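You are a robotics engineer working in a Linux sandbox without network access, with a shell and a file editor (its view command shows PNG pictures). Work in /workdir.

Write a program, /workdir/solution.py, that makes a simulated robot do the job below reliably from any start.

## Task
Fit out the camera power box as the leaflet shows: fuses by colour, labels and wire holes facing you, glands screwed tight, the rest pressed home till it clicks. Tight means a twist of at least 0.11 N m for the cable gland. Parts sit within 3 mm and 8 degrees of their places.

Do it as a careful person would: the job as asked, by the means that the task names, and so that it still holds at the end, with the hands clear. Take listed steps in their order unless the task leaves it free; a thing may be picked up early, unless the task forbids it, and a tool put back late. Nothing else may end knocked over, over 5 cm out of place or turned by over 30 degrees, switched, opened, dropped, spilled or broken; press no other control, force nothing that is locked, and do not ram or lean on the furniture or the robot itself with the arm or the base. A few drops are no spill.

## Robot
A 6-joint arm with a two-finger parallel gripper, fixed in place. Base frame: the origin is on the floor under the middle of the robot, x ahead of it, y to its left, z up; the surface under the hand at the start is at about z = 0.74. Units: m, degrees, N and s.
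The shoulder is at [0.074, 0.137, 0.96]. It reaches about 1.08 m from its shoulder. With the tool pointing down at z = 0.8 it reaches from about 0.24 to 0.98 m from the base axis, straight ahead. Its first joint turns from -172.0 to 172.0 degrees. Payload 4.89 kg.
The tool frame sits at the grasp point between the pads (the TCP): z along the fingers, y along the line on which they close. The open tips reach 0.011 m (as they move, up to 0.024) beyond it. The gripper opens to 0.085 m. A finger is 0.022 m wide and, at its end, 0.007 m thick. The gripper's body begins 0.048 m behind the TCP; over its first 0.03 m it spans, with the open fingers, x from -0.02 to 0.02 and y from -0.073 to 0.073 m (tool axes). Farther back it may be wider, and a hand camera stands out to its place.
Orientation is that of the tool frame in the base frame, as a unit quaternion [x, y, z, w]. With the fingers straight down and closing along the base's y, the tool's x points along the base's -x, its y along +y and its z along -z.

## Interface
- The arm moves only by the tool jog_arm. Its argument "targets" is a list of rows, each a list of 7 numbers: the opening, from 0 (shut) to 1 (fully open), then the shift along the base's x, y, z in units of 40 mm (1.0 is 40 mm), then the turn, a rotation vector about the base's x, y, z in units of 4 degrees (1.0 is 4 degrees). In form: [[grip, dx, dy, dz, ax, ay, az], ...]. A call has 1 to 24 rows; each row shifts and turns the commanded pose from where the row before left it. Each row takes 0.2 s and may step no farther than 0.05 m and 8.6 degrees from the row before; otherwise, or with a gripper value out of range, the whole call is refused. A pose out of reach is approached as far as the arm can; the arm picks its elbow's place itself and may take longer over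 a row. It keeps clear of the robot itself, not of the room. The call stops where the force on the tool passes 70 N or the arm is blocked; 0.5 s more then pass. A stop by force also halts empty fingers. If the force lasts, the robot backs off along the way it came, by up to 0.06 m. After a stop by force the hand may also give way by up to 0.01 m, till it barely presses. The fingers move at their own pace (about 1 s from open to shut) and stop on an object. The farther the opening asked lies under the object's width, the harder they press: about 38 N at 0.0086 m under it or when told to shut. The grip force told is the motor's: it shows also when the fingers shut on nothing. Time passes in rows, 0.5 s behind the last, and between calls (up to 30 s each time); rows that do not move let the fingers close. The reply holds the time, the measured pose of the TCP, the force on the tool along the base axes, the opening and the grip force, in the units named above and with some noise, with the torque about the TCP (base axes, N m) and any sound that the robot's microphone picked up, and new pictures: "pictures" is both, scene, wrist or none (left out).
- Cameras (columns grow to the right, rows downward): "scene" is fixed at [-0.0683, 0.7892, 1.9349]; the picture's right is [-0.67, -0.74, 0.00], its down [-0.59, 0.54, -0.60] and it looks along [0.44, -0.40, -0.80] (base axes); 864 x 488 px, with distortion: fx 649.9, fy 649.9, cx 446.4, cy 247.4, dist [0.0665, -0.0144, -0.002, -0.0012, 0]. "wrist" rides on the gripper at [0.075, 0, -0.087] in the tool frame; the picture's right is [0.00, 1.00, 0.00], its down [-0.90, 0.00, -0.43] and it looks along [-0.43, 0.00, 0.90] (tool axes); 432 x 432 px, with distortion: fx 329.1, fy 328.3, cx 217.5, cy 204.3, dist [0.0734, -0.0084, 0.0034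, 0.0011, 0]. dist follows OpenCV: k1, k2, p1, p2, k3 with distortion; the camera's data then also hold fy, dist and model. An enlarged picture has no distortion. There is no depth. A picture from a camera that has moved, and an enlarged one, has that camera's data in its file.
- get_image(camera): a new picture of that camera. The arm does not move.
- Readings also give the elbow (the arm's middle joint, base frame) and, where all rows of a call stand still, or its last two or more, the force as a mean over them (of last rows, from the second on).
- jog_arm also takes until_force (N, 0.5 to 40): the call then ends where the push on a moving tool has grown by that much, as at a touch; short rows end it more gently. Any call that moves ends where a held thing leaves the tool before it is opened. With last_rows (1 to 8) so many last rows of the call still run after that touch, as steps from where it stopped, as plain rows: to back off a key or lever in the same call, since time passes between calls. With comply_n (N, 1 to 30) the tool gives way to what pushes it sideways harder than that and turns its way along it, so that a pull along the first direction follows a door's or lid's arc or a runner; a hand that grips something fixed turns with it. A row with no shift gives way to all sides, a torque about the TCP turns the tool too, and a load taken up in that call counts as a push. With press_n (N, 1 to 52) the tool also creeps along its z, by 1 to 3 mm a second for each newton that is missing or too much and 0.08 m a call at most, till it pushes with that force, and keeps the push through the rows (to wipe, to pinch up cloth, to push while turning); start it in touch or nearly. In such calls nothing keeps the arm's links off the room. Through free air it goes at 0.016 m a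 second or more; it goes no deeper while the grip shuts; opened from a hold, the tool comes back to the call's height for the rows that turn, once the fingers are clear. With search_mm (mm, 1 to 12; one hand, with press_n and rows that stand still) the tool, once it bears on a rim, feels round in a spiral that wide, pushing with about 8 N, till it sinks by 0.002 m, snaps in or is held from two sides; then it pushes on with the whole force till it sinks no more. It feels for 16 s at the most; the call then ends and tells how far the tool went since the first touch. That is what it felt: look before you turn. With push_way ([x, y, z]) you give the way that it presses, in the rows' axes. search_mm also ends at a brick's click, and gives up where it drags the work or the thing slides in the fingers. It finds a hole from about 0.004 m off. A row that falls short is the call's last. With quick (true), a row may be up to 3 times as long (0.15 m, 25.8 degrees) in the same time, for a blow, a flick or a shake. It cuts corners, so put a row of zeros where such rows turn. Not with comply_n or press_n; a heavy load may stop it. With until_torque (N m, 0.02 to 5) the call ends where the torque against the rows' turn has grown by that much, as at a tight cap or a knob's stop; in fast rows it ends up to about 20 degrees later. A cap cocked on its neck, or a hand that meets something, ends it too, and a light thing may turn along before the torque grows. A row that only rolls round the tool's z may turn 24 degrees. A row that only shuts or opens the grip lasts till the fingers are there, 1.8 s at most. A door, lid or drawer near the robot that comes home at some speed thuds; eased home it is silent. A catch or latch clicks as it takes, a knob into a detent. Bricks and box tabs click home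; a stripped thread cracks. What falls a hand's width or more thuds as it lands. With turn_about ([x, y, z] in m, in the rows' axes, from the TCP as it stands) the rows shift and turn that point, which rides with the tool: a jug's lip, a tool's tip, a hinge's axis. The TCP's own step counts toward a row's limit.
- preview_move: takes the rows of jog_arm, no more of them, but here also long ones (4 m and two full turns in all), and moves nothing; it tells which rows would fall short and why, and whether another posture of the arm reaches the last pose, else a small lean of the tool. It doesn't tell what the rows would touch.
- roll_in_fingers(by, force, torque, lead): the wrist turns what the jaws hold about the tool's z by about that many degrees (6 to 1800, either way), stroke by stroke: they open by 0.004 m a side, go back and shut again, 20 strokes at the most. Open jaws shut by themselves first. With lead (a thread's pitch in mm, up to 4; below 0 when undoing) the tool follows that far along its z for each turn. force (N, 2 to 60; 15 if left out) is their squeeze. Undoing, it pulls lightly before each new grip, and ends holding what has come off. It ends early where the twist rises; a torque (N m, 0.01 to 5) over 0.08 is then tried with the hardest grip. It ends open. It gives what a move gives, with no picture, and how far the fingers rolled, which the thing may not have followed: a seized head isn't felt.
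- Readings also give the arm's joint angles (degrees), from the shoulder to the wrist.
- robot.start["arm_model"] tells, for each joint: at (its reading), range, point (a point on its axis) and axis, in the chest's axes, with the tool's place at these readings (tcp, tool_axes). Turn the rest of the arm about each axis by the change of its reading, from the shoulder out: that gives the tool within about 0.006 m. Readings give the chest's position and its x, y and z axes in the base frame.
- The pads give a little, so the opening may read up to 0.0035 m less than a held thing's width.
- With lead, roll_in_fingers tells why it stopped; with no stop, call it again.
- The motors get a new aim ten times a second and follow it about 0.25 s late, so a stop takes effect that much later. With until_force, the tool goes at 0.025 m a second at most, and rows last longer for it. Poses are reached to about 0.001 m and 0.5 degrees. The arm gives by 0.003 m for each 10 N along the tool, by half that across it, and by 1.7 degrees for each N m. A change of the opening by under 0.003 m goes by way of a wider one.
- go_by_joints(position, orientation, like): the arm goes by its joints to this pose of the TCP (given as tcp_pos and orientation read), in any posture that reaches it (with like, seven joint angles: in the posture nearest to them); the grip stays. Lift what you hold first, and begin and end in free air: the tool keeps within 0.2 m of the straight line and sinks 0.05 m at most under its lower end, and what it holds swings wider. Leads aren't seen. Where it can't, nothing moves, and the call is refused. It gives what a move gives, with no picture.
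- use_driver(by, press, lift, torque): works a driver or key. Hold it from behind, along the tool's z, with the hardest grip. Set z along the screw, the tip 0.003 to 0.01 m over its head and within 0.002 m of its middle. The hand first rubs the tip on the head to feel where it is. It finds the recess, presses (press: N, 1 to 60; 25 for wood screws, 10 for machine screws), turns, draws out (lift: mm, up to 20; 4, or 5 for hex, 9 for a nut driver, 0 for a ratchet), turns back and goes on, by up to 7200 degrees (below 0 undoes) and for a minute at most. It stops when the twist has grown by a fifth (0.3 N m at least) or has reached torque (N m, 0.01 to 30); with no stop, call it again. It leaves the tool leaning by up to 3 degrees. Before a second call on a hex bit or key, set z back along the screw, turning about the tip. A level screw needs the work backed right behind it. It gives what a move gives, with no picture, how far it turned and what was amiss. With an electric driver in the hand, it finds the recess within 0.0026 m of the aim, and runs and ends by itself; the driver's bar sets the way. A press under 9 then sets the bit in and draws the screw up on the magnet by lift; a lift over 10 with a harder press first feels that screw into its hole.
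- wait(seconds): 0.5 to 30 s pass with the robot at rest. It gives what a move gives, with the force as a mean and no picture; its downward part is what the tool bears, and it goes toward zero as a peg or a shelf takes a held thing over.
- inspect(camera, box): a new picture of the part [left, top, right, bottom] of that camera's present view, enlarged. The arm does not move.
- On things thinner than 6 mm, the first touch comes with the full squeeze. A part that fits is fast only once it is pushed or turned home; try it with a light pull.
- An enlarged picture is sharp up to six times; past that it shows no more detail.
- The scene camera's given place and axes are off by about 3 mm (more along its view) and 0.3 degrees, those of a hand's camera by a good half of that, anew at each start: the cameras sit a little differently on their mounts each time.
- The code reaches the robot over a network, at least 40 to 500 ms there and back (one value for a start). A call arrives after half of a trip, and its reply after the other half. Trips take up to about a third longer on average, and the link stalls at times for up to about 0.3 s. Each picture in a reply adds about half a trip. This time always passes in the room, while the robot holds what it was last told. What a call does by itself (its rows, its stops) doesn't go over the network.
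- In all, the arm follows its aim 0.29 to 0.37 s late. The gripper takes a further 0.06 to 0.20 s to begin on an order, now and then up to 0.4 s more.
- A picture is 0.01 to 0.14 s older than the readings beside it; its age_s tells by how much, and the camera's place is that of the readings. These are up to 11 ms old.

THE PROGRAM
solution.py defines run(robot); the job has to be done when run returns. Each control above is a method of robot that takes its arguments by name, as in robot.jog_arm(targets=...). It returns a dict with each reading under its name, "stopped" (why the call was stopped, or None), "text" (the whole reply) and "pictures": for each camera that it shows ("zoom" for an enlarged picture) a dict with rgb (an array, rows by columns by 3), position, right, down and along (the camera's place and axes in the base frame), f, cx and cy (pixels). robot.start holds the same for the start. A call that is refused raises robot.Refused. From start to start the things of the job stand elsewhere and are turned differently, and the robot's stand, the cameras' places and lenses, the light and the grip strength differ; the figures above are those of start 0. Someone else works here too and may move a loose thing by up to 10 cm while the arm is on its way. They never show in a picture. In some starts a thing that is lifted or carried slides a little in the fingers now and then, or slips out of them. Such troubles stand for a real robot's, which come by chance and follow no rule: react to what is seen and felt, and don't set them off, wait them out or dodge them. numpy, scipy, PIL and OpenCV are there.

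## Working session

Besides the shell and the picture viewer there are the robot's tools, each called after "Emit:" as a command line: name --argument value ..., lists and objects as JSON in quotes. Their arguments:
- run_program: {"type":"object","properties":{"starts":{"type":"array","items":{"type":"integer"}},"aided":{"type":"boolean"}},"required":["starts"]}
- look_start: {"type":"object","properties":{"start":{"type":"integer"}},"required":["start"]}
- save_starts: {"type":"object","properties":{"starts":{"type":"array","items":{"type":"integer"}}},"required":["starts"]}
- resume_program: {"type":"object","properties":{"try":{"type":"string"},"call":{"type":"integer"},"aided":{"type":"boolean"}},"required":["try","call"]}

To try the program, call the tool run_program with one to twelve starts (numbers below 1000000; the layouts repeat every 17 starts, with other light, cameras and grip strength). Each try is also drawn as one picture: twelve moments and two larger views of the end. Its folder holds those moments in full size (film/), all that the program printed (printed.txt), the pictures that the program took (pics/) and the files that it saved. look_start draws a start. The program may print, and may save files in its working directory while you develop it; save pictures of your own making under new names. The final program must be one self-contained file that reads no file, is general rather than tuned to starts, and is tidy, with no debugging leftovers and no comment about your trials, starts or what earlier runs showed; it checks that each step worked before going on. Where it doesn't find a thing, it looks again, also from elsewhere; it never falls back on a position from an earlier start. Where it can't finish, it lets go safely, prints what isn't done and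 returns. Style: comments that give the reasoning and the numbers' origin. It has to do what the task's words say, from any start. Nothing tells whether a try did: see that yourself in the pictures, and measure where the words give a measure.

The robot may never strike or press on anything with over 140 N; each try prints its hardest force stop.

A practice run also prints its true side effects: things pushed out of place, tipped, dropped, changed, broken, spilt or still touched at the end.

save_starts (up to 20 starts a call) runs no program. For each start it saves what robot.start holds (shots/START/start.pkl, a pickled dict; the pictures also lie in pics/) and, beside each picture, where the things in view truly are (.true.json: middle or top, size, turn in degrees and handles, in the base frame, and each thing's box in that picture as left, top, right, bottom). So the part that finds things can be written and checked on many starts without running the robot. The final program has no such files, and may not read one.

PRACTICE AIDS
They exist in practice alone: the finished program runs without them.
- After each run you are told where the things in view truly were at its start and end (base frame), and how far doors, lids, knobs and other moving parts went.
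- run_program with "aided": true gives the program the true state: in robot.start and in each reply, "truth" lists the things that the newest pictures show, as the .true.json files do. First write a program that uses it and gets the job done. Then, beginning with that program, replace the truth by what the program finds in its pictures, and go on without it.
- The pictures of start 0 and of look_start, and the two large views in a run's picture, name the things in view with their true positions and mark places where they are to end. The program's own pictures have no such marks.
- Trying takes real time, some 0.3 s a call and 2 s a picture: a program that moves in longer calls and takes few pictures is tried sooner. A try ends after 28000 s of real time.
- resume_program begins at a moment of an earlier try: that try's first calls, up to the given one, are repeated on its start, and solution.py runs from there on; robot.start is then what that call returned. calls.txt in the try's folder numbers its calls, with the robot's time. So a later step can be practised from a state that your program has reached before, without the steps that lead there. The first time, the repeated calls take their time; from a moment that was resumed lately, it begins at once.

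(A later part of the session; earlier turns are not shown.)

```bash
cd /workdir && cat src/80_*
```

```text
# -------------------------------------------------------------------- the job

TWIST = 0.17      # N m: the 0.11 asked for, and three times the noise of the wrist's reading

# A part, its seat in the box, how deep it goes in (mm) and the push that takes it home (N).
Step = namedtuple('Step', 'kind seat depth push')


def leaflet(fuse_kinds):
    """The steps in their order. Each push is a third more than the part's catch was felt to need."""
    # The fuses go in from the left, so that the leaning hand is over empty sockets.
    return ([Step(GLAND, (BOSS_X, y, 15), 6.5, 5) for y in BOSS_YS]
            + [Step(kind, (FUSE_X, y, 14.7), 6.5, 16) for kind, y in zip(fuse_kinds, COLUMNS)][::-1]
            + [Step(COVER, (FUSE_X, COLUMNS[2], BOARD_TOP), 4, 16)]
            + [Step(TERMINAL, (TERMINAL_X, y, 10.5), 6.8, 8) for y in COLUMNS[::-1]]
            + [Step(RELAY, (MODULE_X, y, 10.2), 6.8, 19) for y in RELAY_YS[::-1]]
            + [Step(SURGE, (MODULE_X, SURGE_Y, 10.2), 6.8, 19), Step(BATTERY, (*TRAY, 6), 18.4, 16),
               Step(RED_CAP, (POST, 0, 52), 7.5, 12), Step(GREY_CAP, (-POST, 0, 52), 7.5, 12)])


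class Fitter(Handler):
    """Takes the leaflet's steps."""

    def seat_of(self, step):
        """The caps' seats are given in the battery's frame, which has 1 mm of play in its tray."""
        base = self.bench.box
        if step.kind in (RED_CAP, GREY_CAP):
            base = next(part.frame for part in self.bench.parts if part.kind is BATTERY and part.seated)
        return base @ pose(np.array(step.seat) * MM)

    def choose(self, step):
        """The part that is easiest to fit and its next move; failing that, one that is in its way."""
        seat, parts = self.seat_of(step), self.bench.loose(step.kind)
        # One that has fallen into the box goes first, before others hem it in.
        parts = [part for part in parts if within(BOX, self.bench.box, part.middle)] or parts
        plans = [(part, self.planner.plan(part, seat)) for part in parts]
        if all(move is NO_MOVE for _, move in plans):
            plans += [(other, self.planner.plan(other))
                      for part, _ in plans for other in self.planner.blockers(part)]
        return min(plans, key=lambda plan: plan[1].cost)

    def take(self, step):
        """Works at one step till its part is home; False if it cannot be done."""
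        for attempt in range(16):
            for again in (1, 2, 3):
                if not self.bench.loose(step.kind):
                    self.scout.survey(again)
            if not self.bench.loose(step.kind):
                return False
            part, move = self.choose(step)
            log('MOVE', part.kind.name, move.final, *(() if move is NO_MOVE else (round(move.cost, 1), angle((part.frame @ move.grip.hold)[:3, 2], -Z).round(), angle((move.target @ move.grip.hold)[:3, 2], -Z).round(), move.grip.hold[:3, 3] / MM)))
            nudged = within(BOX, self.bench.box, part.middle, -15)      # the box stands loose
            try:
                if move is NO_MOVE:
                    self.dislodge(part, pinch=attempt % 3 < 2)
                else:
                    self.pick(part, move.grip)
                    if move.final:
                        self.fit(part, move.target, step)
                        return True
                    self.set_down(part, move.target)
            except Setback as setback:
                log('SETBACK', setback)
                self.free_hand(part)
                nudged = True
            if nudged:
                with suppress(Setback):
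                    self.scout.track_box(self.seat_of(step)[:3, 3])
            self.scout.find_again(part)
        return False

    def fit(self, part, seat, step):
        pilot, kind = self.pilot, part.kind
        self.enter(part, seat, step)
        self.let_go(part)
        home = self.screw(seat) if kind is GLAND else pilot.clicked
        pilot.rise()
        # A weak grip slides before the catch gives; the fingertips then finish the push.
        for force in (25, 40, None):
            proud = self.inspect(part, step)
            log('PROUD', kind.name, proud and round(proud / MM, 1), home, pilot.sounds)
            if kind is GLAND:
                if not home or (proud or 0) > 2.5 * MM:
                    raise Setback('the gland did not screw down')
                break
            if home:
                break
            if proud is None:
                raise Setback(f'the {kind.name} does not stand in its place')
            if proud < 1.2 * MM and (kind is BATTERY or force is None):
                break
            if force is None:
                raise Setback(f'the {kind.name} will not go home')
            self.press_home(part, force)
            home = pilot.clicked
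        part.seated = True

    def enter(self, part, seat, step):
        """Sets the held part into its mouth lightly, feeling round if it lands on the rim, then presses."""
        pilot, kind, depth = self.pilot, part.kind, step.depth * MM

        def entered():
            off = (pilot.tool @ self.held - seat)[:3, 3]
            log('AT', off / MM, pilot.sounds)
            return pilot.clicked or (off[2] < depth - 0.9 * MM and np.hypot(*off[:2]) < 2.5 * MM)

        for search in (2, 4):
            # After a slide, a small part's depth in the picture is less sure than its mouth is wide.
            self.bring(part, seat, max(depth + 15 * MM, 30 * MM * (kind is COVER)), depth + 4 * MM,
                       slide=np.inf if kind.large else 1.5 * MM)
            tool, pilot.sounds = seat @ inverse(self.held), ''
            pilot.settle(shifted(tool, (depth + 3 * MM) * Z), [1, 1, 0.3])
            log('AT', (pilot.tool - tool)[:3, 3] / MM)
            pilot.press(tool, 3)
            if not entered():
                pilot.jog([pilot.row()] * 4, press_n=min(step.push, 8), search_mm=search, push_way=[0, 0, -1])
            if entered():
                if not pilot.clicked and kind is not GLAND:
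                    pilot.press(shifted(pilot.tool, (tool - pilot.tool)[2, 3] * Z), step.push)
                pilot.relax()
                log('PRESSED', search, (pilot.tool - tool)[:3, 3] / MM, pilot.sounds)
                # A fuse that has missed its slot would topple between the sockets.
                if pilot.clicked or kind not in FUSES.values():
                    return
            pilot.rise()
        raise Setback(f'the {kind.name} does not go into its place')

    def screw(self, seat):
        """Centres the open fingers on the gland and screws it in (M16: three turns of 1.5 mm)."""
        pilot = self.pilot
        pilot.grip(32 * MM)
        tool = pose([*seat[:2, 3], pilot.tool[2, 3]], turn(Z, pilot.heading()) @ DOWN)
        pilot.follow([tool])
        pilot.settle(tool)
        for _ in range(3):
            stop = pilot.call('roll_in_fingers', by=1440, lead=1.5, torque=TWIST)['stopped'] or ''
            pilot.opening = pilot.width
            if 'torque asked' in stop:
                return True
        return False

    def inspect(self, part, step):
        """How far the part stands proud of its seat, by two pictures; None if it is not there."""
        kind = part.kind
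        part.frame = pose(self.seat_of(step)[:3, 3], righting(part.frame[:3, 2]) @ part.frame[:3, :3])
        views = [self.look_at(part)]
        self.scout.track_box(part.middle)
        views.append(self.look_at(part))
        for view in views:
            view.blockers = np.vstack([view.blockers, placed(self.bench.box, CASE)])
        seat = self.seat_of(step)
        starts = [shifted(seat, height * MM * Z) for height in np.arange(0, min(step.depth, 7), 3)]
        frames = [refine(kind.shape, start, views, (2, 1.5, 1, 0.6), belief(start, (1, 1, 2), (1, 1, 2)))
                  for start in starts]
        frame = max(frames, key=lambda frame: merit_of(kind, frame, views))
        edges, paint = agreement(kind, frame, views)
        off = frame[:3, 3] - seat[:3, 3]
        log('seated', part, views[-1], frame, edges, paint)
        log('SEATED', kind.name, step.seat[1], off / MM, turn_between(seat, frame), round(edges, 2), round(paint, 2), round(merit_of(kind, frame, views) - merit_of(kind, frame @ pose(axes=turn(Z, 180)), views), 3))
        if edges < 0.55 or paint < 0.3 or np.hypot(*off[:2]) > 3 * MM or kind.apart(frame, seat) > 8:
            part.frame = seat
            return None
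        part.frame = frame
        return off[2]

    def press_home(self, part, force):
        """Presses on the part's top with the shut fingertips."""
        pilot = self.pilot
        pilot.grip(0)
        top = np.r_[part.middle[:2], part.corners[:, 2].max()]
        tool = pose(top + tip(0) * Z, DOWN)
        pilot.travel(pilot.above(shifted(tool, 8 * MM * Z)))
        if not pilot.feel(shifted(tool, 3 * MM * Z)):
            pilot.settle(shifted(tool, 3 * MM * Z))
            pilot.press(shifted(tool, -6 * MM * Z), force)
        pilot.rise()


def run(robot):
    try:
        fitter = Fitter(robot)
    except Setback as setback:
        print(f'Nothing is fitted: {setback}.')
        return
    steps = leaflet(fitter.scout.fuse_kinds)
    with suppress(Setback):
        fitter.scout.survey()
        log('SURVEY done', fitter)
        while steps and fitter.take(steps[0]):
            steps.pop(0)
    fitter.pilot.opening = OPEN
    fitter.pilot.rise()
    print('Not fitted: ' + ', '.join(step.kind.name for step in steps) if steps else 'The box is fitted out.')
```

```bash
cd /workdir && cat src/10_* src/20_* src/25_*
```

```text
"""Fits out the camera power box in the leaflet's order.

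The hand camera is first calibrated on the labels of the circuit board, which
also gives the box's place. Each part is then found by its colour, measured by
fitting a small solid model to close pictures, gripped, measured again in the
fingers and pressed or screwed home. A part that lies badly is set down in a
better pose first. Lengths are metres, or millimetres where MM follows; a pose
is a 4 x 4 matrix in the base frame.
"""
from collections import Counter, namedtuple
from contextlib import suppress
from functools import lru_cache

import cv2
import numpy as np
from scipy.optimize import least_squares
from scipy.spatial import ConvexHull
from scipy.spatial.transform import Rotation, Slerp

MM = 0.001
X, Y, Z = np.eye(3)


def log(*a): pass


class Setback(Exception):
    """A step did not work; the caller looks again and retries."""


# ---------------------------------------------------------------- geometry

def unit(v):
    return v / np.maximum(np.linalg.norm(v, axis=-1, keepdims=True), 1e-12)


def dot(a, b):
    return np.einsum('...i,...i->...', a, b)


def cross(a, b):
    return a[..., [1, 2, 0]] * b[..., [2, 0, 1]] - a[..., [2, 0, 1]] * b[..., [1, 2, 0]]


def turn(axis, degrees):
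    return cv2.Rodrigues(np.asarray(axis, float) * np.radians(degrees))[0]


def turn_between(a, b):
    """The rotation vector (degrees, base axes) that takes pose a's axes to b's."""
    return np.degrees(Rotation.from_matrix(b[:3, :3] @ a[:3, :3].T).as_rotvec())


def angle(a, b):
    return np.degrees(np.arccos(np.clip(dot(unit(a), unit(b)), -1, 1)))


def pose(place=(0, 0, 0), axes=np.eye(3)):
    place, axes = np.asarray(place, float), np.asarray(axes)
    result = np.zeros(np.broadcast_shapes(place.shape[:-1], axes.shape[:-2]) + (4, 4))
    result[..., :3, :3], result[..., :3, 3], result[..., 3, 3] = axes, place, 1
    return result


def shifted(frame, by):
    return pose(frame[..., :3, 3] + by, frame[..., :3, :3])


def turned_about(point, rotation):
    return pose(point - rotation @ point, rotation)


def inverse(frame):
    return np.linalg.inv(frame)


def apply(frame, points):
    return np.asarray(points) @ frame[:3, :3].T + frame[:3, 3]


def grid(*steps):
    """All combinations of the given values, one a row."""
    return np.stack(np.meshgrid(*steps, indexing='ij'), -1).reshape(-1, len(steps))


def around(reach, step):
    count = int(round(reach / step))
    return np.arange(-count, count + 1) * step


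def cuboids(*spans):
    """Cuboids from (x0, x1, y0, y1, z0, z1) in mm. Rows: middle, three axes, half sizes."""
    ends = np.array(spans, float).reshape(-1, 3, 2) * MM
    result = np.zeros((len(ends), 5, 3))
    result[:, 0], result[:, 1:4] = ends.mean(2), np.eye(3)
    result[:, 4] = abs(ends[..., 1] - ends[..., 0]) / 2
    return result


def span(x, y, length, width, z0, z1):
    return x - length / 2, x + length / 2, y - width / 2, y + width / 2, z0, z1


def placed(frames, boxes):
    """The cuboids at one pose, or at each of many."""
    result = np.empty(frames.shape[:-2] + boxes.shape)
    result[..., :4, :] = boxes[:, :4] @ np.swapaxes(frames[..., None, :3, :3], -1, -2)
    result[..., 0, :] += frames[..., None, :3, 3]
    result[..., 4, :] = boxes[:, 4]
    return result


def extent(boxes):
    """Half sizes along the base's axes."""
    return (abs(boxes[..., 1:4, :]) * boxes[..., 4, :, None]).sum(-2)


def bottom_of(boxes):
    return (boxes[..., 0, 2] - extent(boxes)[..., 2]).min(-1)


def clearance(groups, obstacles, enough=6 * MM):
    """Each group of cuboids' least gap to the obstacles, by the separating axis test."""
    result = np.full(len(groups), enough)
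    if not len(groups) or not len(obstacles):
        return result
    boxes = groups.reshape(-1, 5, 3)
    reach, size = extent(boxes) + enough, extent(obstacles)
    near = np.ones((len(boxes), len(obstacles)), bool)
    for k in range(3):
        near &= abs(boxes[:, 0, k, None] - obstacles[:, 0, k]) < reach[:, k, None] + size[:, k]
    i, j = np.nonzero(near)

    def gap(a, b, axes):
        along = np.swapaxes(axes, 1, 2)
        room = (abs((a[:, :1] - b[:, :1]) @ along) - a[:, 4:] @ abs(a[:, 1:4] @ along)
                - b[:, 4:] @ abs(b[:, 1:4] @ along))[:, 0]
        return np.where(dot(axes, axes) > 0.5, room, -1).max(1)

    a, b = boxes[i], obstacles[j]
    by_faces = gap(a, b, np.concatenate([a[:, 1:4], b[:, 1:4]], 1))
    close = by_faces < enough
    a, b = a[close], b[close]
    by_edges = gap(a, b, unit(cross(a[:, 1:4, None], b[:, None, 1:4]).reshape(-1, 9, 3)))
    np.minimum.at(result, i[close] // groups.shape[1], np.maximum(by_faces[close], by_edges))
    return result


def behind(points, eye, boxes):
    """Which points the cuboids hide from the eye."""
    if not len(boxes) or not len(points):
        return np.zeros(len(points), bool)
    axes = np.swapaxes(boxes[:, 1:4], 1, 2)
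    start = (points - boxes[:, :1]) @ axes
    way = (eye - points) @ axes + 1e-12
    one, other = (-boxes[:, 4:] - start) / way, (boxes[:, 4:] - start) / way
    enter, leave = np.minimum(one, other).max(2), np.maximum(one, other).min(2)
    return ((enter < leave) & (leave > 0.004) & (enter < 1)).any(0)


# ------------------------------------------------------------------ shapes

class Shape:
    """Convex solids and painted patches (given in mm), kept as sample points.

    An edge sample holds its place, its direction, the normals of its two faces,
    the radius that rounds it and whether it shows only as an outline. A face
    sample holds its place, its normal and its paint.
    """

    def __init__(self, step):
        self.step = step * MM
        self.edges, self.faces = np.zeros((0, 14)), np.zeros((0, 6))
        self.paints = np.zeros(0, str)
        self.solids, self.corners, self.boxes = [], np.zeros((0, 3)), cuboids()
        self.middle, self.radius = np.zeros(3), 0.0

    def block(self, limits, paint, rounding=0.0):
        x0, x1, y0, y1, z0, z1 = np.array(limits) + rounding * np.array([1, -1] * 3)
        outline = [(x0, y0), (x1, y0), (x1, y1), (x0, y1)]
        return self._solid([[(x, y, z) for x, y in outline] for z in (z0, z1)], paint, rounding)

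    def lathe(self, profile, paint, at=(0, 0), sides=24):
        """A solid of revolution from (radius, height) pairs, bottom first."""
        return self._solid([circle(*at, z, r, sides) for r, z in profile], paint, 0.0)

    def patch(self, outline, normal, paint):
        outline = np.array(outline, float) * MM
        if cross(outline[1] - outline[0], outline[2] - outline[1]) @ normal < 0:
            outline = outline[::-1]
        places = self.faces[:, :3]
        self._keep_faces((abs((places - outline[0]) @ normal) > 0.2 * MM)
                         | (self._inset(places, outline, normal) < -0.4 * MM))
        self._face(outline, normal, paint, 0.0)
        for a, b in zip(outline, np.roll(outline, -1, 0)):
            self._edge(a, b, normal, normal, 0.0, False)
        return self

    def _solid(self, rings, paint, rounding):
        rings, rounding = np.array(rings, float) * MM, rounding * MM
        after = np.roll(rings, -1, 1)
        sides = unit(cross(after[:-1] - rings[:-1], rings[1:] - rings[:-1]))
        for level, k in np.ndindex(rings.shape[:2]):
            top = level == len(sides)
            self._edge(rings[level, k], after[level, k], sides[level - 1, k] if level else -Z,
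                       Z if top else sides[level, k], rounding, False)
            if not top:
                self._edge(rings[level, k], rings[level + 1, k], sides[level, k - 1],
                           sides[level, k], rounding, rings.shape[1] > 6)
                self._face(np.array([rings[level, k], after[level, k], after[level + 1, k],
                                     rings[level + 1, k]]), sides[level, k], paint, rounding)
        self._face(rings[-1], Z, paint, rounding)
        self._face(rings[0][::-1], -Z, paint, rounding)
        points = rings.reshape(-1, 3)
        self.solids.append(np.unique(ConvexHull(points).equations.round(7), axis=0)
                           - [0, 0, 0, rounding])
        points = points + np.sign(points - points.mean(0)) * rounding
        self.corners = np.vstack([self.corners, points])
        self.boxes = np.vstack([self.boxes, cuboids(np.c_[points.min(0), points.max(0)] / MM)])
        self.middle = (self.corners.min(0) + self.corners.max(0)) / 2
        self.radius = np.linalg.norm(self.corners - self.middle, axis=1).max()
        return self

    def _edge(self, a, b, normal, other, rounding, smooth):
        count = max(1, round(np.linalg.norm(b - a) / self.step))
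        rest = [*unit(b - a), *normal, *other, rounding, smooth]
        self.edges = np.vstack([self.edges] + [[*(a + (b - a) * (k + 0.5) / count), *rest]
                                               for k in range(count)])

    def _face(self, outline, normal, paint, rounding):
        middle, along = outline.mean(0), unit(outline[1] - outline[0])
        steps = around(np.linalg.norm(outline - middle, axis=1).max(), 1.2 * self.step)
        places = middle + grid(steps, steps) @ np.array([along, cross(normal, along)])
        places = places[self._inset(places, outline, normal) > 0.4 * MM] + rounding * normal
        self.faces = np.vstack([self.faces, np.c_[places, np.tile(normal, (len(places), 1))]])
        self.paints = np.r_[self.paints, np.full(len(places), paint)]

    def _keep_faces(self, keep):
        self.faces, self.paints = self.faces[keep], self.paints[keep]

    @staticmethod
    def _inset(places, outline, normal):
        inward = unit(cross(normal, np.roll(outline, -1, 0) - outline))
        return (places @ inward.T - dot(outline, inward)).min(1, initial=1.0)

    def _hidden(self, points, eye):
        """Which points the shape itself hides; a ray may graze a solid by 1.5 mm."""
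        hidden, way = np.zeros(len(points), bool), unit(eye - points)
        for planes in self.solids:
            rate = way @ planes[:, :3].T + 1e-12
            meet = -(points @ planes[:, :3].T + planes[:, 3] + 0.1 * MM) / rate
            enter = np.where(rate < 0, meet, 0).max(1)
            hidden |= np.where(rate > 0, meet, 1).min(1) - enter > 1.5 * MM
        return hidden

    def seen_edges(self, eye):
        """Edge points seen from the eye, their sideways normals, and which are outline."""
        e = self.edges
        sight = unit(eye - e[:, :3])
        one, other = dot(sight, e[:, 6:9]), dot(sight, e[:, 9:12])
        outline = one * other <= 0
        # A crease beside a face seen nearly edge on merges with the outline.
        seen = outline | ((np.minimum(one, other) > 0.12) & (e[:, 13] == 0))
        e, sight, outline = e[seen], sight[seen], outline[seen]
        bisector, sideways = unit(e[:, 6:9] + e[:, 9:12]), unit(cross(e[:, 3:6], sight))
        sideways[dot(sideways, bisector) < 0] *= -1
        points = e[:, :3] + e[:, 12:13] * np.where(outline[:, None], sideways, bisector)
        seen = ~self._hidden(points, eye)
        clear = outline | (dot(e[:, 6:9], e[:, 9:12]) > 0.999)
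        return points[seen], sideways[seen], clear[seen]

    def seen_faces(self, eye):
        """Face points seen from the eye, their paints, and how squarely each is seen."""
        facing = dot(unit(eye - self.faces[:, :3]), self.faces[:, 3:])
        seen = np.flatnonzero(facing > 0.15)
        seen = seen[~self._hidden(self.faces[seen, :3], eye)]
        return self.faces[seen, :3], self.paints[seen], facing[seen]


def circle(x, y, z, radius, sides=24):
    a = np.arange(sides) * 2 * np.pi / sides
    return np.c_[x + radius * np.cos(a), y + radius * np.sin(a), np.full(sides, z)]


def level_patch(x, y, length, width, z):
    x0, x1, y0, y1 = span(x, y, length, width, z, z)[:4]
    return [(x0, y0, z), (x1, y0, z), (x1, y1, z), (x0, y1, z)]


def front_patch(x, y, width, z0, z1):
    return [(x, y - width / 2, z0), (x, y + width / 2, z0),
            (x, y + width / 2, z1), (x, y - width / 2, z1)]


# The parts' sizes are triangulated from close pictures. Each part's frame is the
# one that it has in the box: origin under its middle, z up, its front facing -x.

BLADE = 6.5       # the length of a fuse's blades


def fuse_shape(colour):
    shape = Shape(1.0).block(span(0, 0, 19.1, 5.0, BLADE, 18.8), colour, 0.5)
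    for x in (-4.65, 4.65):
        shape.block(span(x, 0, 5.2, 0.7, 0, BLADE), 'other')
    return shape


def terminal_shape():
    shape = Shape(1.0).block(span(0, 0, 14, 15.2, 6.8, 22.6), 'green', 0.5)
    shape.block(span(0, 0, 6.7, 14, 0, 6.8), 'green', 0.5)
    for y in (-5.1, 0, 5.1):
        shape.patch(front_patch(-7, y, 3.4, 10.8, 16), -X, 'other')     # wire holes
        shape.patch(circle(1.5, y, 22.6, 1.7, 8), Z, 'other')           # screws
    return shape


def module_shape(colour, width, height):
    shape = Shape(1.5).block(span(0, 0, 20, width, 6.8, height), colour, 1.0)
    shape.block(span(0, 0, 10.5, 19.5, 0, 6.8), 'black')
    return shape.patch(front_patch(-10, 0, width - 5.5, height - 15.3, height - 3), -X, 'other')


def gland_shape():
    shape = Shape(1.5).lathe([(11, 13), (11, 28.5), (8.5, 31)], 'black')
    shape.lathe([(13.5, 7), (13.5, 13)], 'black', sides=6)
    shape.lathe([(7.5, 0), (7.5, 7)], 'black')
    return shape.patch(circle(0, 0, 31, 4.1, 16), Z, 'other')


def battery_shape():
    shape = Shape(3.0).block(span(0, 0, 97, 43, 0, 52), 'black')
    for x, paint in ((POST, 'red'), (-POST, 'other')):
        shape.patch(level_patch(x, 0, 24, 26, 52), Z, paint)
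        shape.lathe([(2.5, 52), (2.5, 59.5)], 'any', (x, 0), 8)
    return shape


def cap_shape(colour):
    shape = Shape(1.0).lathe([(7.5, 0), (7.5, 13.4), (6, 15)], colour)
    return shape.patch(circle(0, 0, 0, 3, 12), -Z, 'any')               # the bore


def cover_shape():
    shape = Shape(3.0).block(span(0, 0, 30, 133, 0, 28), 'any')   # only its top shows a tint
    return shape.patch(level_patch(0, 0, 30, 133, 28), Z, 'clear')


# The box's frame: origin under its middle on the mat, x to its back, y to the
# left. Its sizes (mm) are triangulated like those of the parts.
POST = 33.0                                   # battery posts, from its middle
BOARD_TOP = 9.3
COLUMNS = (0, 27, 54, 81, 108)                # y of the five channels
LABEL_X, FUSE_X, TERMINAL_X, MODULE_X = -35.0, -12.0, -58.0, 42.0
SURGE_Y, RELAY_YS = 7.0, (59.0, 105.0)
BOSS_X, BOSS_YS, BOSS_TOP = -64.2, (-105.8, -55.8), 21.5
TRAY = (29.8, -81.2)
BOARD = span(-10, 54, 152, 150, 3, BOARD_TOP)
MAT = span(-10, 0, 300, 760, -8, 0)
FUSE_HOLDERS = [(-95.0, 194.0 + 38 * k) for k in range(5)]


def board_marks():
    """The labels of the circuit board: flat and sharp, so good to calibrate on."""
    shape = Shape(2.0)
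    for y in COLUMNS:
        shape.patch(level_patch(LABEL_X, y, 11, 21, BOARD_TOP), Z, 'other')
        shape.patch(level_patch(-74.0, y, 6, 21, BOARD_TOP), Z, 'other')
    return shape


# ------------------------------------------------------------------- parts

SQUARE_TURNS = Rotation.create_group('O').as_matrix().round()


class Kind:
    """A sort of part: its shape, its main paint, and how many turns about z leave it the same."""

    def __init__(self, name, shape, paint, folds=1):
        self.name, self.shape, self.paint, self.folds = name, shape, paint, folds
        self.body = shape.boxes[0]
        self.round, self.large = folds > 2, shape.radius > 0.05
        # Turns that leave the body's outline nearly as it is; the details must decide.
        alike = abs(abs(SQUARE_TURNS) @ self.body[4] - self.body[4]).max(1) < 1.3 * MM
        self.lookalikes = [turned_about(self.body[0], r) for r in SQUARE_TURNS[alike]
                           if r[2, 2] > 0 or name != 'fuse cover']
        # The orientations that the search tries; large parts can only rest on a face.
        ups = grid(*[around(1 if self.large else 2, 1)] * 3)
        ups = ups[(ups[:, 0] >= 0) & (ups.any(1)) & ((ups[:, 1] == 0) | (not self.round))]
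        if self.large:
            ups = np.array([Z]) if name == 'fuse cover' else np.eye(3)
        ups = np.unique(unit(ups).round(6), axis=0)
        self.orientations = np.array([
            [turn(Z, yaw) @ righting(up) for yaw in range(0, 360, 5 if self.large else 15)]
            for up in ups])
        self.square = abs(ups).max(1) > 0.99

    def apart(self, frame, other):
        """By how many degrees two poses of the part differ."""
        if self.round:
            return angle(frame[:3, 2], other[:3, 2])
        return min(np.linalg.norm(turn_between(frame, other @ pose(axes=turn(Z, a))))
                   for a in range(0, 360, 360 // self.folds))


def righting(direction):
    """The least rotation that makes the direction point up."""
    axis = cross(direction, Z)
    return turn(unit(axis) if np.linalg.norm(axis) > 1e-6 else X, angle(direction, Z))


FUSES = {colour: Kind(f'{colour} fuse', fuse_shape(colour), colour, 2)
         for colour in ('purple', 'pink', 'red', 'orange')}
GLAND = Kind('gland', gland_shape(), 'black', 6)
COVER = Kind('fuse cover', cover_shape(), 'clear', 2)
TERMINAL = Kind('terminal block', terminal_shape(), 'green')
RELAY = Kind('relay', module_shape('blue', 28, 33), 'blue')
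SURGE = Kind('surge guard', module_shape('yellow', 34, 43), 'yellow')
BATTERY = Kind('battery', battery_shape(), 'black')
RED_CAP, GREY_CAP = (Kind(f'{colour} cap', cap_shape(colour), colour, 12)
                     for colour in ('red', 'grey'))


# What lies on the bench; the tall parts come first, since they may hide the others.
STOCK = {BATTERY: 1, SURGE: 1, RELAY: 2, GLAND: 2, COVER: 1, TERMINAL: 5, RED_CAP: 1, GREY_CAP: 1}


class Part:
    def __init__(self, kind, frame):
        self.kind, self.frame, self.seated = kind, frame, False

    @property
    def middle(self):
        return apply(self.frame, self.kind.shape.middle)

    @property
    def corners(self):
        return apply(self.frame, self.kind.shape.corners)

    @property
    def boxes(self):
        return placed(self.frame, self.kind.shape.boxes)
```

```bash
cd /workdir && cat src/40_* src/45_* src/50_*
```

```text
# ---------------------------------------------------------------- the robot

OPEN = 0.085
DOWN = np.diag([-1.0, 1.0, -1.0])      # the tool's axes with the fingers straight down
MOUNT = pose((0.075, 0, -0.0873), turn(Y, -25.5) @ turn(Z, 90))     # the camera, as the task gives it


def tip(width):
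    """How far the fingertips reach past the TCP: they swing on links 57.5 mm long."""
    return np.sqrt(0.0575 ** 2 - (width / 2 - 0.0057) ** 2) - 0.0332


def fingers(width, inner=None):
    """Both fingers as cuboids in the tool frame, swept from an inner width to this one."""
    a, b, t = (width if inner is None else inner) / 2 / MM, width / 2 / MM, tip(width) / MM
    # The pad, the finger that tapers behind it, and the linkage.
    parts = [(11, a, b + 7.5, t - 38, t), (8, a + 6, b + 17, t - 17, t - 5),
             (9, a + 6, b + 24, t - 30, t - 17), (14, a + 3, b + 33, t - 42, t - 30),
             (20, a + 1, max(b + 33, 66), -100, t - 42)]
    return cuboids(*[(-x, x, side * y0, side * y1, z0, z1)
                     for x, y0, y1, z0, z1 in parts for side in (-1, 1)])


# Palm, housing, camera, the block opposite it, and the wrist, each with a few mm to spare.
HAND_BODY = cuboids((-21, 21, -42, 42, -80, -48), (-40, 40, -42, 42, -190, -78),
                    (35, 104, -20, 20, -123, -76), (-64, -35, -20, 20, -122, -70),
                    (-50, 50, -50, 50, -305, -190))


class Arm:
    """Kinematics of the six joints, in the posture that the arm starts in.

    A pose is also told as a 'stance': the base's turn, the first wrist joint's
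    distance and height, the wrist's pitch, and the last two joints' angles.
    Every pose on the straight way between two stances can be reached.
    """

    def __init__(self, start):
        model, chest = start['arm_model'], np.array(start['chest position'])
        points, sideways = np.array(model['point']), np.array(model['axis'][1])
        tcp, along = np.array(model['tcp']), np.array(model['axis'][6])
        # The wrist's centre is where the last two axes meet.
        self.hand = (tcp - points[5]) @ along
        centre = tcp - self.hand * along
        links = np.diff([*points[[1, 3, 4]], centre], axis=0)
        links -= np.outer(links @ sideways, sideways)
        self.upper, self.fore, self.wrist = np.linalg.norm(links, axis=1)
        self.base = chest + points[0]
        self.offset = (centre - points[0]) @ sideways

    def stance(self, tools):
        along = tools[..., :3, 2]
        centre = tools[..., :3, 3] - self.hand * along - self.base
        distance = np.maximum(np.hypot(centre[..., 0], centre[..., 1]), self.offset)
        swing = np.arctan2(centre[..., 1], centre[..., 0]) - np.arcsin(self.offset / distance)
        ahead, left = self._plane(swing)
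        link = unit(cross(along, left))
        joint = centre - self.wrist * link
        roll = np.arctan2(-dot(tools[..., :3, 0], cross(along, link)), -dot(tools[..., :3, 0], link))
        return np.stack([swing, dot(joint, ahead), joint[..., 2],
                         np.arctan2(link[..., 2], dot(link, ahead)),
                         np.arcsin(np.clip(dot(along, left), -1, 1)), roll], -1)

    @staticmethod
    def _plane(swing):
        c, s = np.cos(swing)[..., None], np.sin(swing)[..., None]
        return c * X + s * Y, c * Y - s * X

    def _wrist(self, stances):
        ahead, left = self._plane(stances[..., 0])
        link = np.cos(stances[..., 3:4]) * ahead + np.sin(stances[..., 3:4]) * Z
        joint = self.base + stances[..., 1:2] * ahead + self.offset * left + stances[..., 2:3] * Z
        return pose(joint, np.stack([link, left, cross(link, left)], -1))

    def tool(self, stances):
        link, left, up, joint = np.moveaxis(self._wrist(stances)[..., :3, :], -1, 0)
        lean, roll = stances[..., 4:5], stances[..., 5:6]
        along = np.sin(lean) * left - np.cos(lean) * up
        x = -np.cos(roll) * link - np.sin(roll) * cross(along, link)
        return pose(joint + self.wrist * link + self.hand * along,
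                    np.stack([x, cross(along, x), along], -1))

    def reaches(self, tools, spare=0.0):
        """Within the joints' ranges, and short of the stretched elbow; spare 1 keeps further in.

        By preview_move, the hand meets the arm when the wrist is drawn in to 0.2 m,
        and the camera meets the wrist at a lean of -1 radian.
        """
        swing, distance, height, pitch, lean, roll = np.moveaxis(self.stance(tools), -1, 0)
        return ((np.hypot(distance, height) < self.upper + self.fore - (5 + 7 * spare) * MM)
                & (distance > 0.23) & (abs(swing) < 2.4) & (abs(pitch) < 1.4)
                & (lean > -0.92) & (lean < 1.2) & (abs(roll) < np.radians(169 - 7 * spare)))

    def bodies(self, tools, hand):
        """The hand's cuboids and, last, the two wrist housings, at each of the tool's poses."""
        housings = cuboids((-65, 60, -55, 55, -55, 55), (-55, 55, -190, -50, -55, 55))
        return np.concatenate([placed(tools, np.vstack([hand, HAND_BODY])),
                               placed(self._wrist(self.stance(tools)), housings)], -3)


class Hand:
    """Moves the tool and takes its pictures."""

    def __init__(self, robot):
        self.robot, self.arm = robot, Arm(robot.start)
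        self.sounds, self.offsets = '', []
        self._take(robot.start)
        self.opening = self.width
        self.correction, self.white = np.eye(4), 160
        self.lens = View(robot.get_image(camera='wrist')['pictures']['wrist'])

    def _take(self, reply):
        self.reply, self.width = reply, reply['width']
        self.tool = pose(reply['tcp_pos'] + np.median(self.offsets or [0], axis=0),
                         Rotation.from_quat(reply['orientation']).as_matrix())
        self.force = np.array(reply.get('mean force', reply['force']))
        self.sounds += str(reply.get('heard', ''))
        return reply

    @property
    def clicked(self):
        """Whether something has snapped home, and not popped out again."""
        return self.sounds.rfind('snap') > self.sounds.rfind('pop')

    @property
    def holding(self):
        return self.width > self.opening + 2.5 * MM

    def call(self, control, **arguments):
        try:
            return self._take(getattr(self.robot, control)(**arguments))
        except self.robot.Refused as refusal:
            raise Setback(f'the robot refused a move: {refusal}') from None

    def row(self, shift=(0, 0, 0), degrees=(0, 0, 0)):
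        return [float(v) for v in (np.clip(self.opening / OPEN, 0, 1), *np.divide(shift, 0.04),
                                   *np.divide(degrees, 4))]

    def jog(self, rows, **options):
        for first in range(0, len(rows), 24):
            reply = self.call('jog_arm', targets=rows[first:first + 24], **options)
            if reply['stopped'] or 'out of reach' in reply['text']:
                return False
        return True

    def follow(self, tools, stride=0.045, **options):
        """Goes through the poses, counted from the measured one; False if it was stopped."""
        rows, last = [], self.tool
        for tool in tools:
            shift, degrees = tool[:3, 3] - last[:3, 3], turn_between(last, tool)
            count = int(max(np.linalg.norm(shift) / stride, np.linalg.norm(degrees) / 8.5)) + 1
            rows += [self.row(shift / count, degrees / count)] * count
            last = tool
        # Two still rows let the arm come to rest, and make the force reading a mean.
        return self.jog(rows + [self.row()] * 2, **options)

    def settle(self, tool, weights=1):
        """The arm stops up to 3 mm off its aim but reads true, so the rest is made up.

        The joints' play is worth 0.5 mm at the tool; full corrections would rattle in it.
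        """
        for share in (0.9, 0.7, 0.7, 0.7, 0.7):
            error = tool[:3, 3] - self.tool[:3, 3]
            if np.linalg.norm(error * weights) < 0.6 * MM:
                break
            self.follow([shifted(self.tool, share * error)])

    def grip(self, opening):
        self.opening = np.clip(opening, 0, OPEN)
        self.jog([self.row()])

    def look(self, point=None, radius=None, window=None):
        """An enlarged picture of a ball round a point, or of a window of the camera's view."""
        if window is None:
            self.lens.frame = self.tool @ MOUNT @ self.correction
            full = self.lens.size.min()
            half = np.clip(radius / self.lens.pixel_size(point), full / 12, full / 2)
            middle = np.clip(self.lens.project(point), half, self.lens.size - half)
            window = [*(middle - half), *(middle + half)]
        reply = self.robot.inspect(camera='wrist', box=[int(round(v)) for v in window])
        view = View(reply['pictures']['zoom'], self.correction, self.white)
        # The TCP reads a steady millimetre off the camera's place, by which all else is measured.
        self.tool = view.given @ inverse(MOUNT)
        self.offsets.append(self.tool[:3, 3] - self.reply['tcp_pos'])
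        view.blockers = placed(self.tool, np.vstack([fingers(self.width + 3 * MM), HAND_BODY[:1]]))
        return view

    def aimed(self, point, distance, axes, pixel=(216, 130)):
        """The tool's pose that shows the point at a pixel, by default above the fingers."""
        camera = MOUNT @ self.correction
        sight = unit(np.r_[(pixel - self.lens.centre) / self.lens.focal, 1])
        return pose(point - axes @ apply(camera, sight * distance), axes)


# ---------------------------------------------------------------- the bench

def frame_of(x, y, length, width, wall, top):
    """Four walls round an opening."""
    return ([span(x + side * (length - wall) / 2, y, wall, width, 0, top) for side in (-1, 1)]
            + [span(x, y + side * (width - wall) / 2, length, wall, 0, top) for side in (-1, 1)])


TABLE = (-225, 575, -615, 610, -50, MAT[4])
BOX, FLOOR = span(0, 0, 200, 270, 0, 30), span(0, 0, 200, 270, 0, 3)
WALLS = cuboids(*frame_of(0, 0, 200, 270, 3, BOX[5]))
# The holders on the mat: for fuses, terminal blocks, modules and glands.
HOLDERS = ([span(x, y, 22, 8, 0, 8.5) for x, y in FUSE_HOLDERS]
           + [span(-35, y, 13, 20, 0, 8.5) for _, y in FUSE_HOLDERS]
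           + [span(30, y, 18, 28, 0, 8.5) for y in (205, 270, 335)]
           + [span(10, y, *size, 0, 8.5) for y in (-290, -340) for size in ((24, 14), (14, 24))])
# The room's walls, the next table, and the space that the leaning leaflet may take up.
SURROUNDINGS = [(-900, 900, -700, -612, -50, 1500), (570, 700, -900, 900, -50, 1500),
                (-400, 575, 610, 1200, -50, 20), (255, 500, -290, 250, -8, 120),
                (290, 500, -290, 250, 0, 320)]
FURNITURE = cuboids(TABLE, MAT, *HOLDERS, *SURROUNDINGS)
CASE = np.vstack([WALLS, cuboids(
    FLOOR, BOARD, *frame_of(*TRAY, 103.4, 50, 2.5, 24.4),
    span(FUSE_X, COLUMNS[2], 24, 128, 0, 13.3),
    *[span(FUSE_X, y, 21.4, 7.5, 0, 21.2) for y in COLUMNS],
    *[span(TERMINAL_X, y, 10.3, 17.5, 0, 17.3) for y in COLUMNS],
    *[span(MODULE_X, y, 20, 30, 0, 17) for y in (SURGE_Y, *RELAY_YS)],
    *[span(BOSS_X, y, *size, 0, BOSS_TOP)           # round, and 26 mm across
      for y in BOSS_YS for size in ((26, 14), (22, 22), (14, 26))])])
STAND = cuboids((-200, 200, -220, 220, 0, 1060))    # the robot's own, in the base frame
CEILING = 75                                        # the caps end 73 mm up; the hand travels above
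AIRSPACE = cuboids(*SURROUNDINGS, (-500, 600, -700, 900, -50, CEILING))


class Bench:
    """What is known of the box's place and of the parts.

    The box stands loose; the mat's frame is the one that the box was first found in.
    """

    def __init__(self, box):
        self.box, self.mat, self.parts, self.cloths = box, box, [], cuboids()

    def point(self, x, y, z):
        return apply(self.box, np.array([x, y, z]) * MM)

    def ground(self, points):
        """The height, at each point, of the table, mat, floor, board or large fitted part."""
        slabs = np.vstack([placed(self.mat, cuboids(MAT)), placed(self.box, cuboids(FLOOR, BOARD))]
                          + [part.boxes[:1] for part in self.parts if part.seated and part.kind.large])
        local = dot(points[..., None, None, :] - slabs[:, :1], slabs[:, 1:3])
        return np.where((abs(local) < slabs[:, 4, :2] - MM).all(-1), slabs[:, 0, 2] + slabs[:, 4, 2],
                        self.mat[2, 3] + MAT[4] * MM).max(-1)

    def obstacles(self, *but):
        """The table first, the mat second, then everything else."""
        return np.vstack([placed(self.mat, FURNITURE), placed(self.box, CASE), STAND]
                         + [part.boxes for part in self.parts if part not in but])

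    def loose(self, kind=None):
        return [part for part in self.parts if not part.seated and kind in (None, part.kind)]

    def travel_obstacles(self):
        return np.vstack([placed(self.mat, AIRSPACE), STAND])


# ---------------------------------------------------------- getting around

GIVE = 0.45 * MM       # how far the aim must sink for each newton pressed, as measured


def free_way(tool):
    """The steepest way up that keeps in the plane of the pads."""
    closing = tool[:3, 1]
    return unit(Z - closing * closing[2])


class Pilot(Hand):
    """Brings the hand from place to place above the bench."""

    def __init__(self, robot):
        super().__init__(robot)
        self.bench, self.load = None, cuboids()

    def room(self, tools, enough=15 * MM):
        bodies = self.arm.bodies(tools, np.vstack([fingers(max(self.width, self.opening)), self.load]))
        return clearance(bodies, self.bench.travel_obstacles(), enough)

    def route(self, goal):
        """Poses one row apart that lead to the goal, lifted and drawn in as far as needed."""
        ends = self.arm.stance(np.array([self.tool, goal]))
        needed = np.minimum(self.room(np.array([self.tool, goal])), 0)
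        stride = 0.025 if len(self.load) else 0.044       # a part is carried gently
        for lift, draw in sorted(grid([0, 0.02, 0.05, 0.1, 0.2, 0.3], [0, 0.08, 0.2]), key=sum):
            vias = ends + [0, -draw, lift, 0, 0, 0]
            stretch = self.arm.upper + self.arm.fore - 5 * MM
            vias[:, 1] = np.clip(vias[:, 1], np.minimum(ends[:, 1], 0.3),
                                 np.sqrt(stretch ** 2 - vias[:, 2] ** 2))
            tools = self.arm.tool(np.vstack([np.linspace(ends[0], vias[0], 10),
                                             np.linspace(*vias, 60), np.linspace(vias[1], ends[1], 10)]))
            if (self.room(tools) > np.repeat([needed[0], 0, needed[1]], [10, 60, 10]) - 2 * MM).all():
                turns = Rotation.from_matrix(tools[:, :3, :3])
                rows = np.r_[0, np.cumsum(1e-9 + np.maximum(
                    np.linalg.norm(np.diff(tools[:, :3, 3], axis=0), axis=1) / stride,
                    np.degrees((turns[1:] * turns[:-1].inv()).magnitude()) / 8.2))]
                stops = np.linspace(0, rows[-1], int(rows[-1]) + 2)[1:]
                places = np.array([np.interp(stops, rows, v) for v in tools[:, :3, 3].T]).T
                return list(pose(places, Slerp(rows, turns)(stops).as_matrix()))
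        raise Setback('there is no free way for the hand')

    def travel(self, goal):
        if not self.follow(self.route(goal)):
            raise Setback('the arm stopped on its way')

    def vantages(self, point, distance, pixels, yaw, pitch=0, stubborn=1.0, dislike=None):
        """Poses of one orientation that show the point at each of the pixels.

        They keep as near to the yaw and pitch as the arm's reach allows, and as
        the cost that `dislike` puts on places of the lens.
        """
        leans = grid(around(48, 8), around(48, 8), around(180, 30)[1:])
        axes = (Rotation.from_rotvec(leans * [1, 1, 0], degrees=True)
                * Rotation.from_rotvec((leans + yaw) * Z, degrees=True)).as_matrix()
        tools = np.stack([self.aimed(point, distance, axes @ turn(Y, pitch) @ DOWN, pixel)
                          for pixel in pixels], 1)
        cost = np.hypot(*leans[:, :2].T) + stubborn * abs(leans[:, 2])
        if dislike:
            cost += sum(dislike(eyes) for eyes in np.swapaxes((tools @ MOUNT)[..., :3, 3], 0, 1))
        tools = tools[cost.argsort()]
        for group in tools[self.arm.reaches(tools, 1).all(1)]:
            if self.room(group).min() > 0:
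                return sorted(group, key=lambda tool: np.linalg.norm((tool - self.tool)[:3, 3]))
        raise Setback('the camera cannot be brought there')

    def heading(self):
        """The tool's turn about the vertical."""
        return np.degrees(np.arctan2(-self.tool[0, 1], self.tool[1, 1]))

    def above(self, tool, way=Z):
        """The pose from which the tool comes straight in: hand and load clear of every part."""
        bodies = self.arm.bodies(tool, np.vstack([fingers(min(self.width, self.opening)), self.load]))
        lift = self.bench.point(0, 0, CEILING + 5)[2] - bottom_of(bodies)
        return shifted(tool, way * max(lift, 0) / way[2])

    def feel(self, tool, force=5.0, stride=5 * MM):
        """Goes straight to the pose, but stops at a touch; True if it touched."""
        return not self.follow([tool], stride, until_force=force)

    def press(self, tool, force):
        """Presses down on the pose with that force, at 5 mm a second, and eases off again."""
        self.feel(shifted(tool, -Z * (force * GIVE + 2 * MM)), force, 1 * MM)
        self.relax()

    def relax(self):
        """Takes the load off the arm, which would spring forward when the fingers open."""
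        if self.force[2] > 2.5 and self.reply['stopped']:
            self.follow([])                # after a stop the load fades by itself
        for _ in range(3):
            if self.force[2] > 2.5:
                self.follow([shifted(self.tool, Z * GIVE * 0.8 * self.force[2])])

    def rise(self):
        """Draws back gently for 12 mm, then up to the height of travel."""
        way = free_way(self.tool)
        goal = self.above(self.tool, way)
        if goal[2, 3] > self.tool[2, 3] + 2 * MM:
            self.follow([shifted(self.tool, way * step * MM) for step in (2, 6, 12)] + [goal], 0.02)
```

```bash
cd /workdir && cat src/55_*; cat dev/ctx.sh dev/lg.sh; cat dev/drop.py
```

```text
# --------------------------------------------------- finding the box and parts

LABELS = (-52, COLUMNS[2], BOARD_TOP)      # the middle of the board's two rows of labels


class Scout:
    """Looks for the box and the parts, and keeps the bench's record of them."""

    def __init__(self, pilot):
        self.pilot, self.fuse_kinds = pilot, []
        if not any(box is not None and self.calibrate(box) for box in map(rough_box, self.overviews())):
            raise Setback('the box was not found')
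        self.bench = pilot.bench
        self.stock = {**STOCK, **Counter(self.fuse_kinds)}

    def overviews(self):
        """The first pictures, then more from on high with the arm swung to either side."""
        pilot = self.pilot
        yield from map(View, pilot.robot.start['pictures'].values())
        for swing in (0, 0.5, -0.5, 1.0):
            high = np.array([swing, 0.35, 0.4, 0, 0, 0])
            pilot.follow(pilot.arm.tool(np.linspace(pilot.arm.stance(pilot.tool), high, 12)))
            for camera in ('wrist', 'scene'):
                yield View(pilot.robot.get_image(camera=camera)['pictures'][camera])

    def calibrate(self, box):
        """Looks at the board's labels from all round; False if the box is not there."""
        pilot, views, boxes = self.pilot, [], []
        bench = pilot.bench = Bench(box)
        # A pure shift tells the camera's roll from the box's turn, turns tell its
        # offsets from the box's, and near and far views tell its offsets from its tilt.
        for yaw, pitch, column, distance in (
                (0, 0, 100, 0.27), (0, 0, 332, 0.27), (80, 0, 216, 0.2), (0, 24, 216, 0.2),
                (0, -22, 216, 0.22), (-80, 0, 216, 0.2), (0, 10, 216, 0.48)):
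            middle = bench.point(*LABELS)
            pilot.travel(pilot.vantages(middle, distance, [(column, 125)], yaw, pitch)[0])
            view = pilot.look(middle, (76 if views else 95) * MM)
            box = locate_labels(view, bench.box, 1 if views else 8)
            if box is not None:
                bench.box, bench.mat, views, boxes = box, box, views + [view], boxes + [box]
        if len(views) < 5:
            return False
        pilot.correction, bench.box, misfit = calibrate(views, boxes)
        bench.mat = bench.box
        # The mat round the box is the white by which colours are judged.
        wide = pilot.look(window=(0, 0, 432, 432))
        mat = level_grid(bench.box, [-145, -130, -115, 115, 130], around(200, 10), 0).reshape(-1, 3)
        pilot.white = np.median(wide.sample(wide.rgb, mat[None, wide.shows(mat)])[0], 0)
        for view in views:
            view.frame, view.white = view.given @ pilot.correction, pilot.white
        labels = [level_grid(bench.box, LABEL_X + around(4, 1), y + around(9, 1), BOARD_TOP)
                  for y in COLUMNS]
        self.fuse_kinds = [max(FUSES.values(), key=lambda kind: sum(
            view.sample(view.paint(kind.paint), label).mean() for view in views)) for label in labels]
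        return misfit < 0.3 * MM

    def track_box(self, point):
        """Looks at the labels, and the point, from the front; follows the box if it has moved."""
        pilot, bench = self.pilot, self.bench
        pilot.opening, box = OPEN, bench.box
        for distance, swing, reach in ((0.3, 2, 10), (0.5, 40, 110), (0.3, 3, 10)):
            middle = apply(box, np.array(LABELS) * MM)
            pilot.travel(pilot.vantages((2 * middle + point) / 3, distance, [(216, 165)], 0)[0])
            view = self.look(middle, (70 + reach) * MM)
            found = locate_labels(view, box, swing, reach)
            if found is not None and reach == 10:
                box = refine(board_marks(), found, [view], (1.5, 0.8), resting(found))
                log('box', distance, (box - bench.box)[:3, 3] / MM, turn_between(bench.box, box)[2].round(2))
                moved = abs(placed(box, WALLS) - placed(bench.box, WALLS))[:, 0].max()
                if moved > 0.6 * MM:          # less is within the error of one picture
                    for part in bench.parts:
                        if part.seated:
                            part.frame = box @ inverse(bench.box) @ part.frame
                    bench.box = box
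                return
            log('box lost', distance, found is None)
            box = box if found is None else found

    def missing(self, kind):
        return self.stock[kind] - sum(part.kind is kind for part in self.bench.parts)

    def screens(self, *but):
        """What may stand between the lens and a part."""
        return np.vstack([placed(self.bench.box, WALLS)]
                         + [part.boxes for part in self.bench.parts if part not in but])

    def look(self, point, radius, *but):
        view = self.pilot.look(point, radius)
        view.blockers = np.vstack([view.blockers, self.screens(*but)])
        return view

    def scan(self, points, yaw=0, distance=0.45):
        """Two wide pictures from above each point: the halves of the view beyond the fingers."""
        pilot, views = self.pilot, []
        pilot.opening = OPEN
        for point in points:
            with suppress(Setback):
                pilot.travel(pilot.vantages(point, distance, [(216, 117)], yaw, 10)[0])
                views += [pilot.look(window=(left, 0, left + 235, 235)) for left in (0, 197)]
        return views

    def survey(self, again=0):
        """Scans the whole bench; when repeated, from other places."""
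        ys = np.array([-390, -130, 130, 390] if again % 2 == 0 else [-500, -260, 0, 260, 500])
        points = apply(self.bench.mat, np.vstack([grid([-120], ys, [0]), grid([110], -ys, [0])]) * MM)
        views = self.scan(points, (0, 30, -30)[again % 3])
        self.bench.cloths = cloths(views, self.bench)
        self.take_stock(views, 0.45 - 0.08 * min(again, 2))

    def take_stock(self, views, least):
        """Forgets parts that are gone, then measures blots stronger than `least` till none is missing."""
        for part in self.bench.loose():
            shown = [view for view in views if view.shows(part.corners).all()
                     and not behind(part.middle[None], view.eye, self.screens(part))[0]]
            if shown and max(agreement(part.kind, part.frame, [view])[1] for view in shown) < 0.5:
                self.bench.parts.remove(part)
        for kind in self.stock:
            tried = []
            for strength, place, eye in sightings(kind, views, self.bench) if self.missing(kind) > 0 else ():
                if strength < least or self.missing(kind) <= 0 or len(tried) > self.stock[kind] + 3:
                    break
                known = np.vstack([cuboids()] + [part.boxes for part in self.bench.parts])
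                if not (behind(place[None] - 0.01 * (eye - place), eye, known)[0]
                        or any(np.linalg.norm(place - other) < kind.shape.radius for other in tried)):
                    tried.append(place)
                    with suppress(Setback):
                        self.measure(kind, place)

    def find_again(self, part):
        """Looks for a part where it was last known, then round there, then everywhere."""
        kind, point = part.kind, part.middle
        self.bench.parts.remove(part)
        point[2] = min(point[2], self.bench.ground(point) + 25 * MM)
        with suppress(Setback):
            self.measure(kind, point, [part.frame])
        if self.missing(kind) > 0:
            self.take_stock(self.scan([point - 0.06 * X, point + 0.06 * X]), 0.4)
        if self.missing(kind) > 0:
            self.survey(1)

    def measure(self, kind, point, guesses=()):
        """Finds the part near the point from pairs of slanting views, and puts it on record."""
        pilot, radius, views, fits = self.pilot, kind.shape.radius, [], []
        pilot.opening = OPEN
        distance, column = (0.34, 105) if kind.large else (0.26, 60)
        # Glare can make one fuse look like another, and the red cap shares a fuse's colour.
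        alike = [RED_CAP, *FUSES.values()]
        kinds = [other for other in alike if other in self.stock] if kind in alike else [kind]

        def dislike(eyes):
            """Views that something blocks, and views that have been had."""
            samples = point + grid([-0.4, 0.4], [-0.4, 0.4], [0]) * radius
            return (sum(12 * behind(eyes, sample, self.screens()) for sample in samples)
                    + sum(ramp(angle(eyes - point, view.eye - point), 30, 0) * 30 for view in views))

        for _ in range(3):
            for tool in pilot.vantages(point, distance, [(column, 175), (432 - column, 175)],
                                       pilot.heading(), stubborn=0.1, dislike=dislike):
                pilot.travel(tool)
                views.append(self.look(point, 1.3 * radius + 14 * MM))
            fits = sorted([(*fit, other) for other in kinds for fit in identify(
                other, views, point, self.bench, guesses if other is kind else ())],
                key=lambda fit: -fit[0])
            if not fits or fits[0][0] < 0.5:
                return
            merit, frame, kind = fits[0]
            point, guesses = apply(frame, kind.shape.middle), [frame]
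            rival = max([m for m, f, other in fits if other is not kind or kind.apart(f, frame) > 25],
                        default=0)
            log('measure', kind.name, len(views), round(merit, 2), round(merit - rival, 2), apply(inverse(self.bench.box), point) / MM, round(angle(frame[:3, 2], Z)))
            if merit > 0.78 and merit - rival > 0.035:
                break
        if merit > 0.68:
            self.bench.parts.append(Part(kind, self.settled(kind, frame, views)))

    def settled(self, kind, frame, views):
        """A part that lies all but flat on the ground lies quite flat."""
        shape = kind.shape
        if kind.folds == 12:        # a cap's roll is free: make its x axis level
            frame = frame @ pose(axes=turn(Z, np.degrees(np.arctan2(-frame[2, 0], frame[2, 1]))))
        up = max(np.vstack([frame[:3, :3].T, -frame[:3, :3].T]), key=lambda axis: axis[2])
        corners = apply(frame, shape.corners)
        if (angle(up, Z) < (1.5 if kind.large else 4.5)
                and (corners[:, 2] - self.bench.ground(corners)).min() < 2 * MM):
            frame = turned_about(apply(frame, shape.middle), righting(up)) @ frame
            frame = refine(shape, frame, views, (1, 0.7), belief(frame, (5, 5, 5), (0.01, 0.01, 10)))
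        return frame


#!/bin/bash
# ctx.sh RUN START N before after : the log round a setback, without the settling moves
/workdir/dev/lg.sh $1 $2 | grep -v "{r3 " | grep -B$4 -A$5 "SETBACK.* #$3\$" | cut -c1-${6:-170}; echo
#!/bin/bash
# lg.sh RUN START [from-pattern] : the log from a pattern on, shortened
sed -n "/${3:-SURVEY done}/,\$p" /workdir/runs/$1_start$2/log.txt | sed -e "s/jog_arm //; s/'rows': /r/; s/'d': //; s/'until_force': /uf/; s/, / /g; s/  */ /g"

# dev: lets parts fall late in the carry, to try the recovery
_bring=Handler.bring; _rng=np.random.default_rng(D.start); _drops=[]
def bring(self,part,frame,*heights,**k):
    p=self.pilot
    if len(heights)>1 and p.holding and len(_drops)<3 and _rng.random()<0.13 and np.linalg.norm(p.tool[:2,3]-frame[:2,3])>0.08:
        _drops.append(1); tools=p.route(p.above(frame@inverse(self.held)))
        over=[i for i,t in enumerate(tools) if within(BOX,self.bench.box,(t@self.held)[:3,3])]
        p.follow(tools[:_rng.choice(over)+1]); o=p.opening; p.grip(p.width+12*MM); p.grip(o)
        log('the held thing left the tool (dev)'); raise Setback('the arm stopped on its way')
    _bring(self,part,frame,*heights,**k)
Handler.bring=bring
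```

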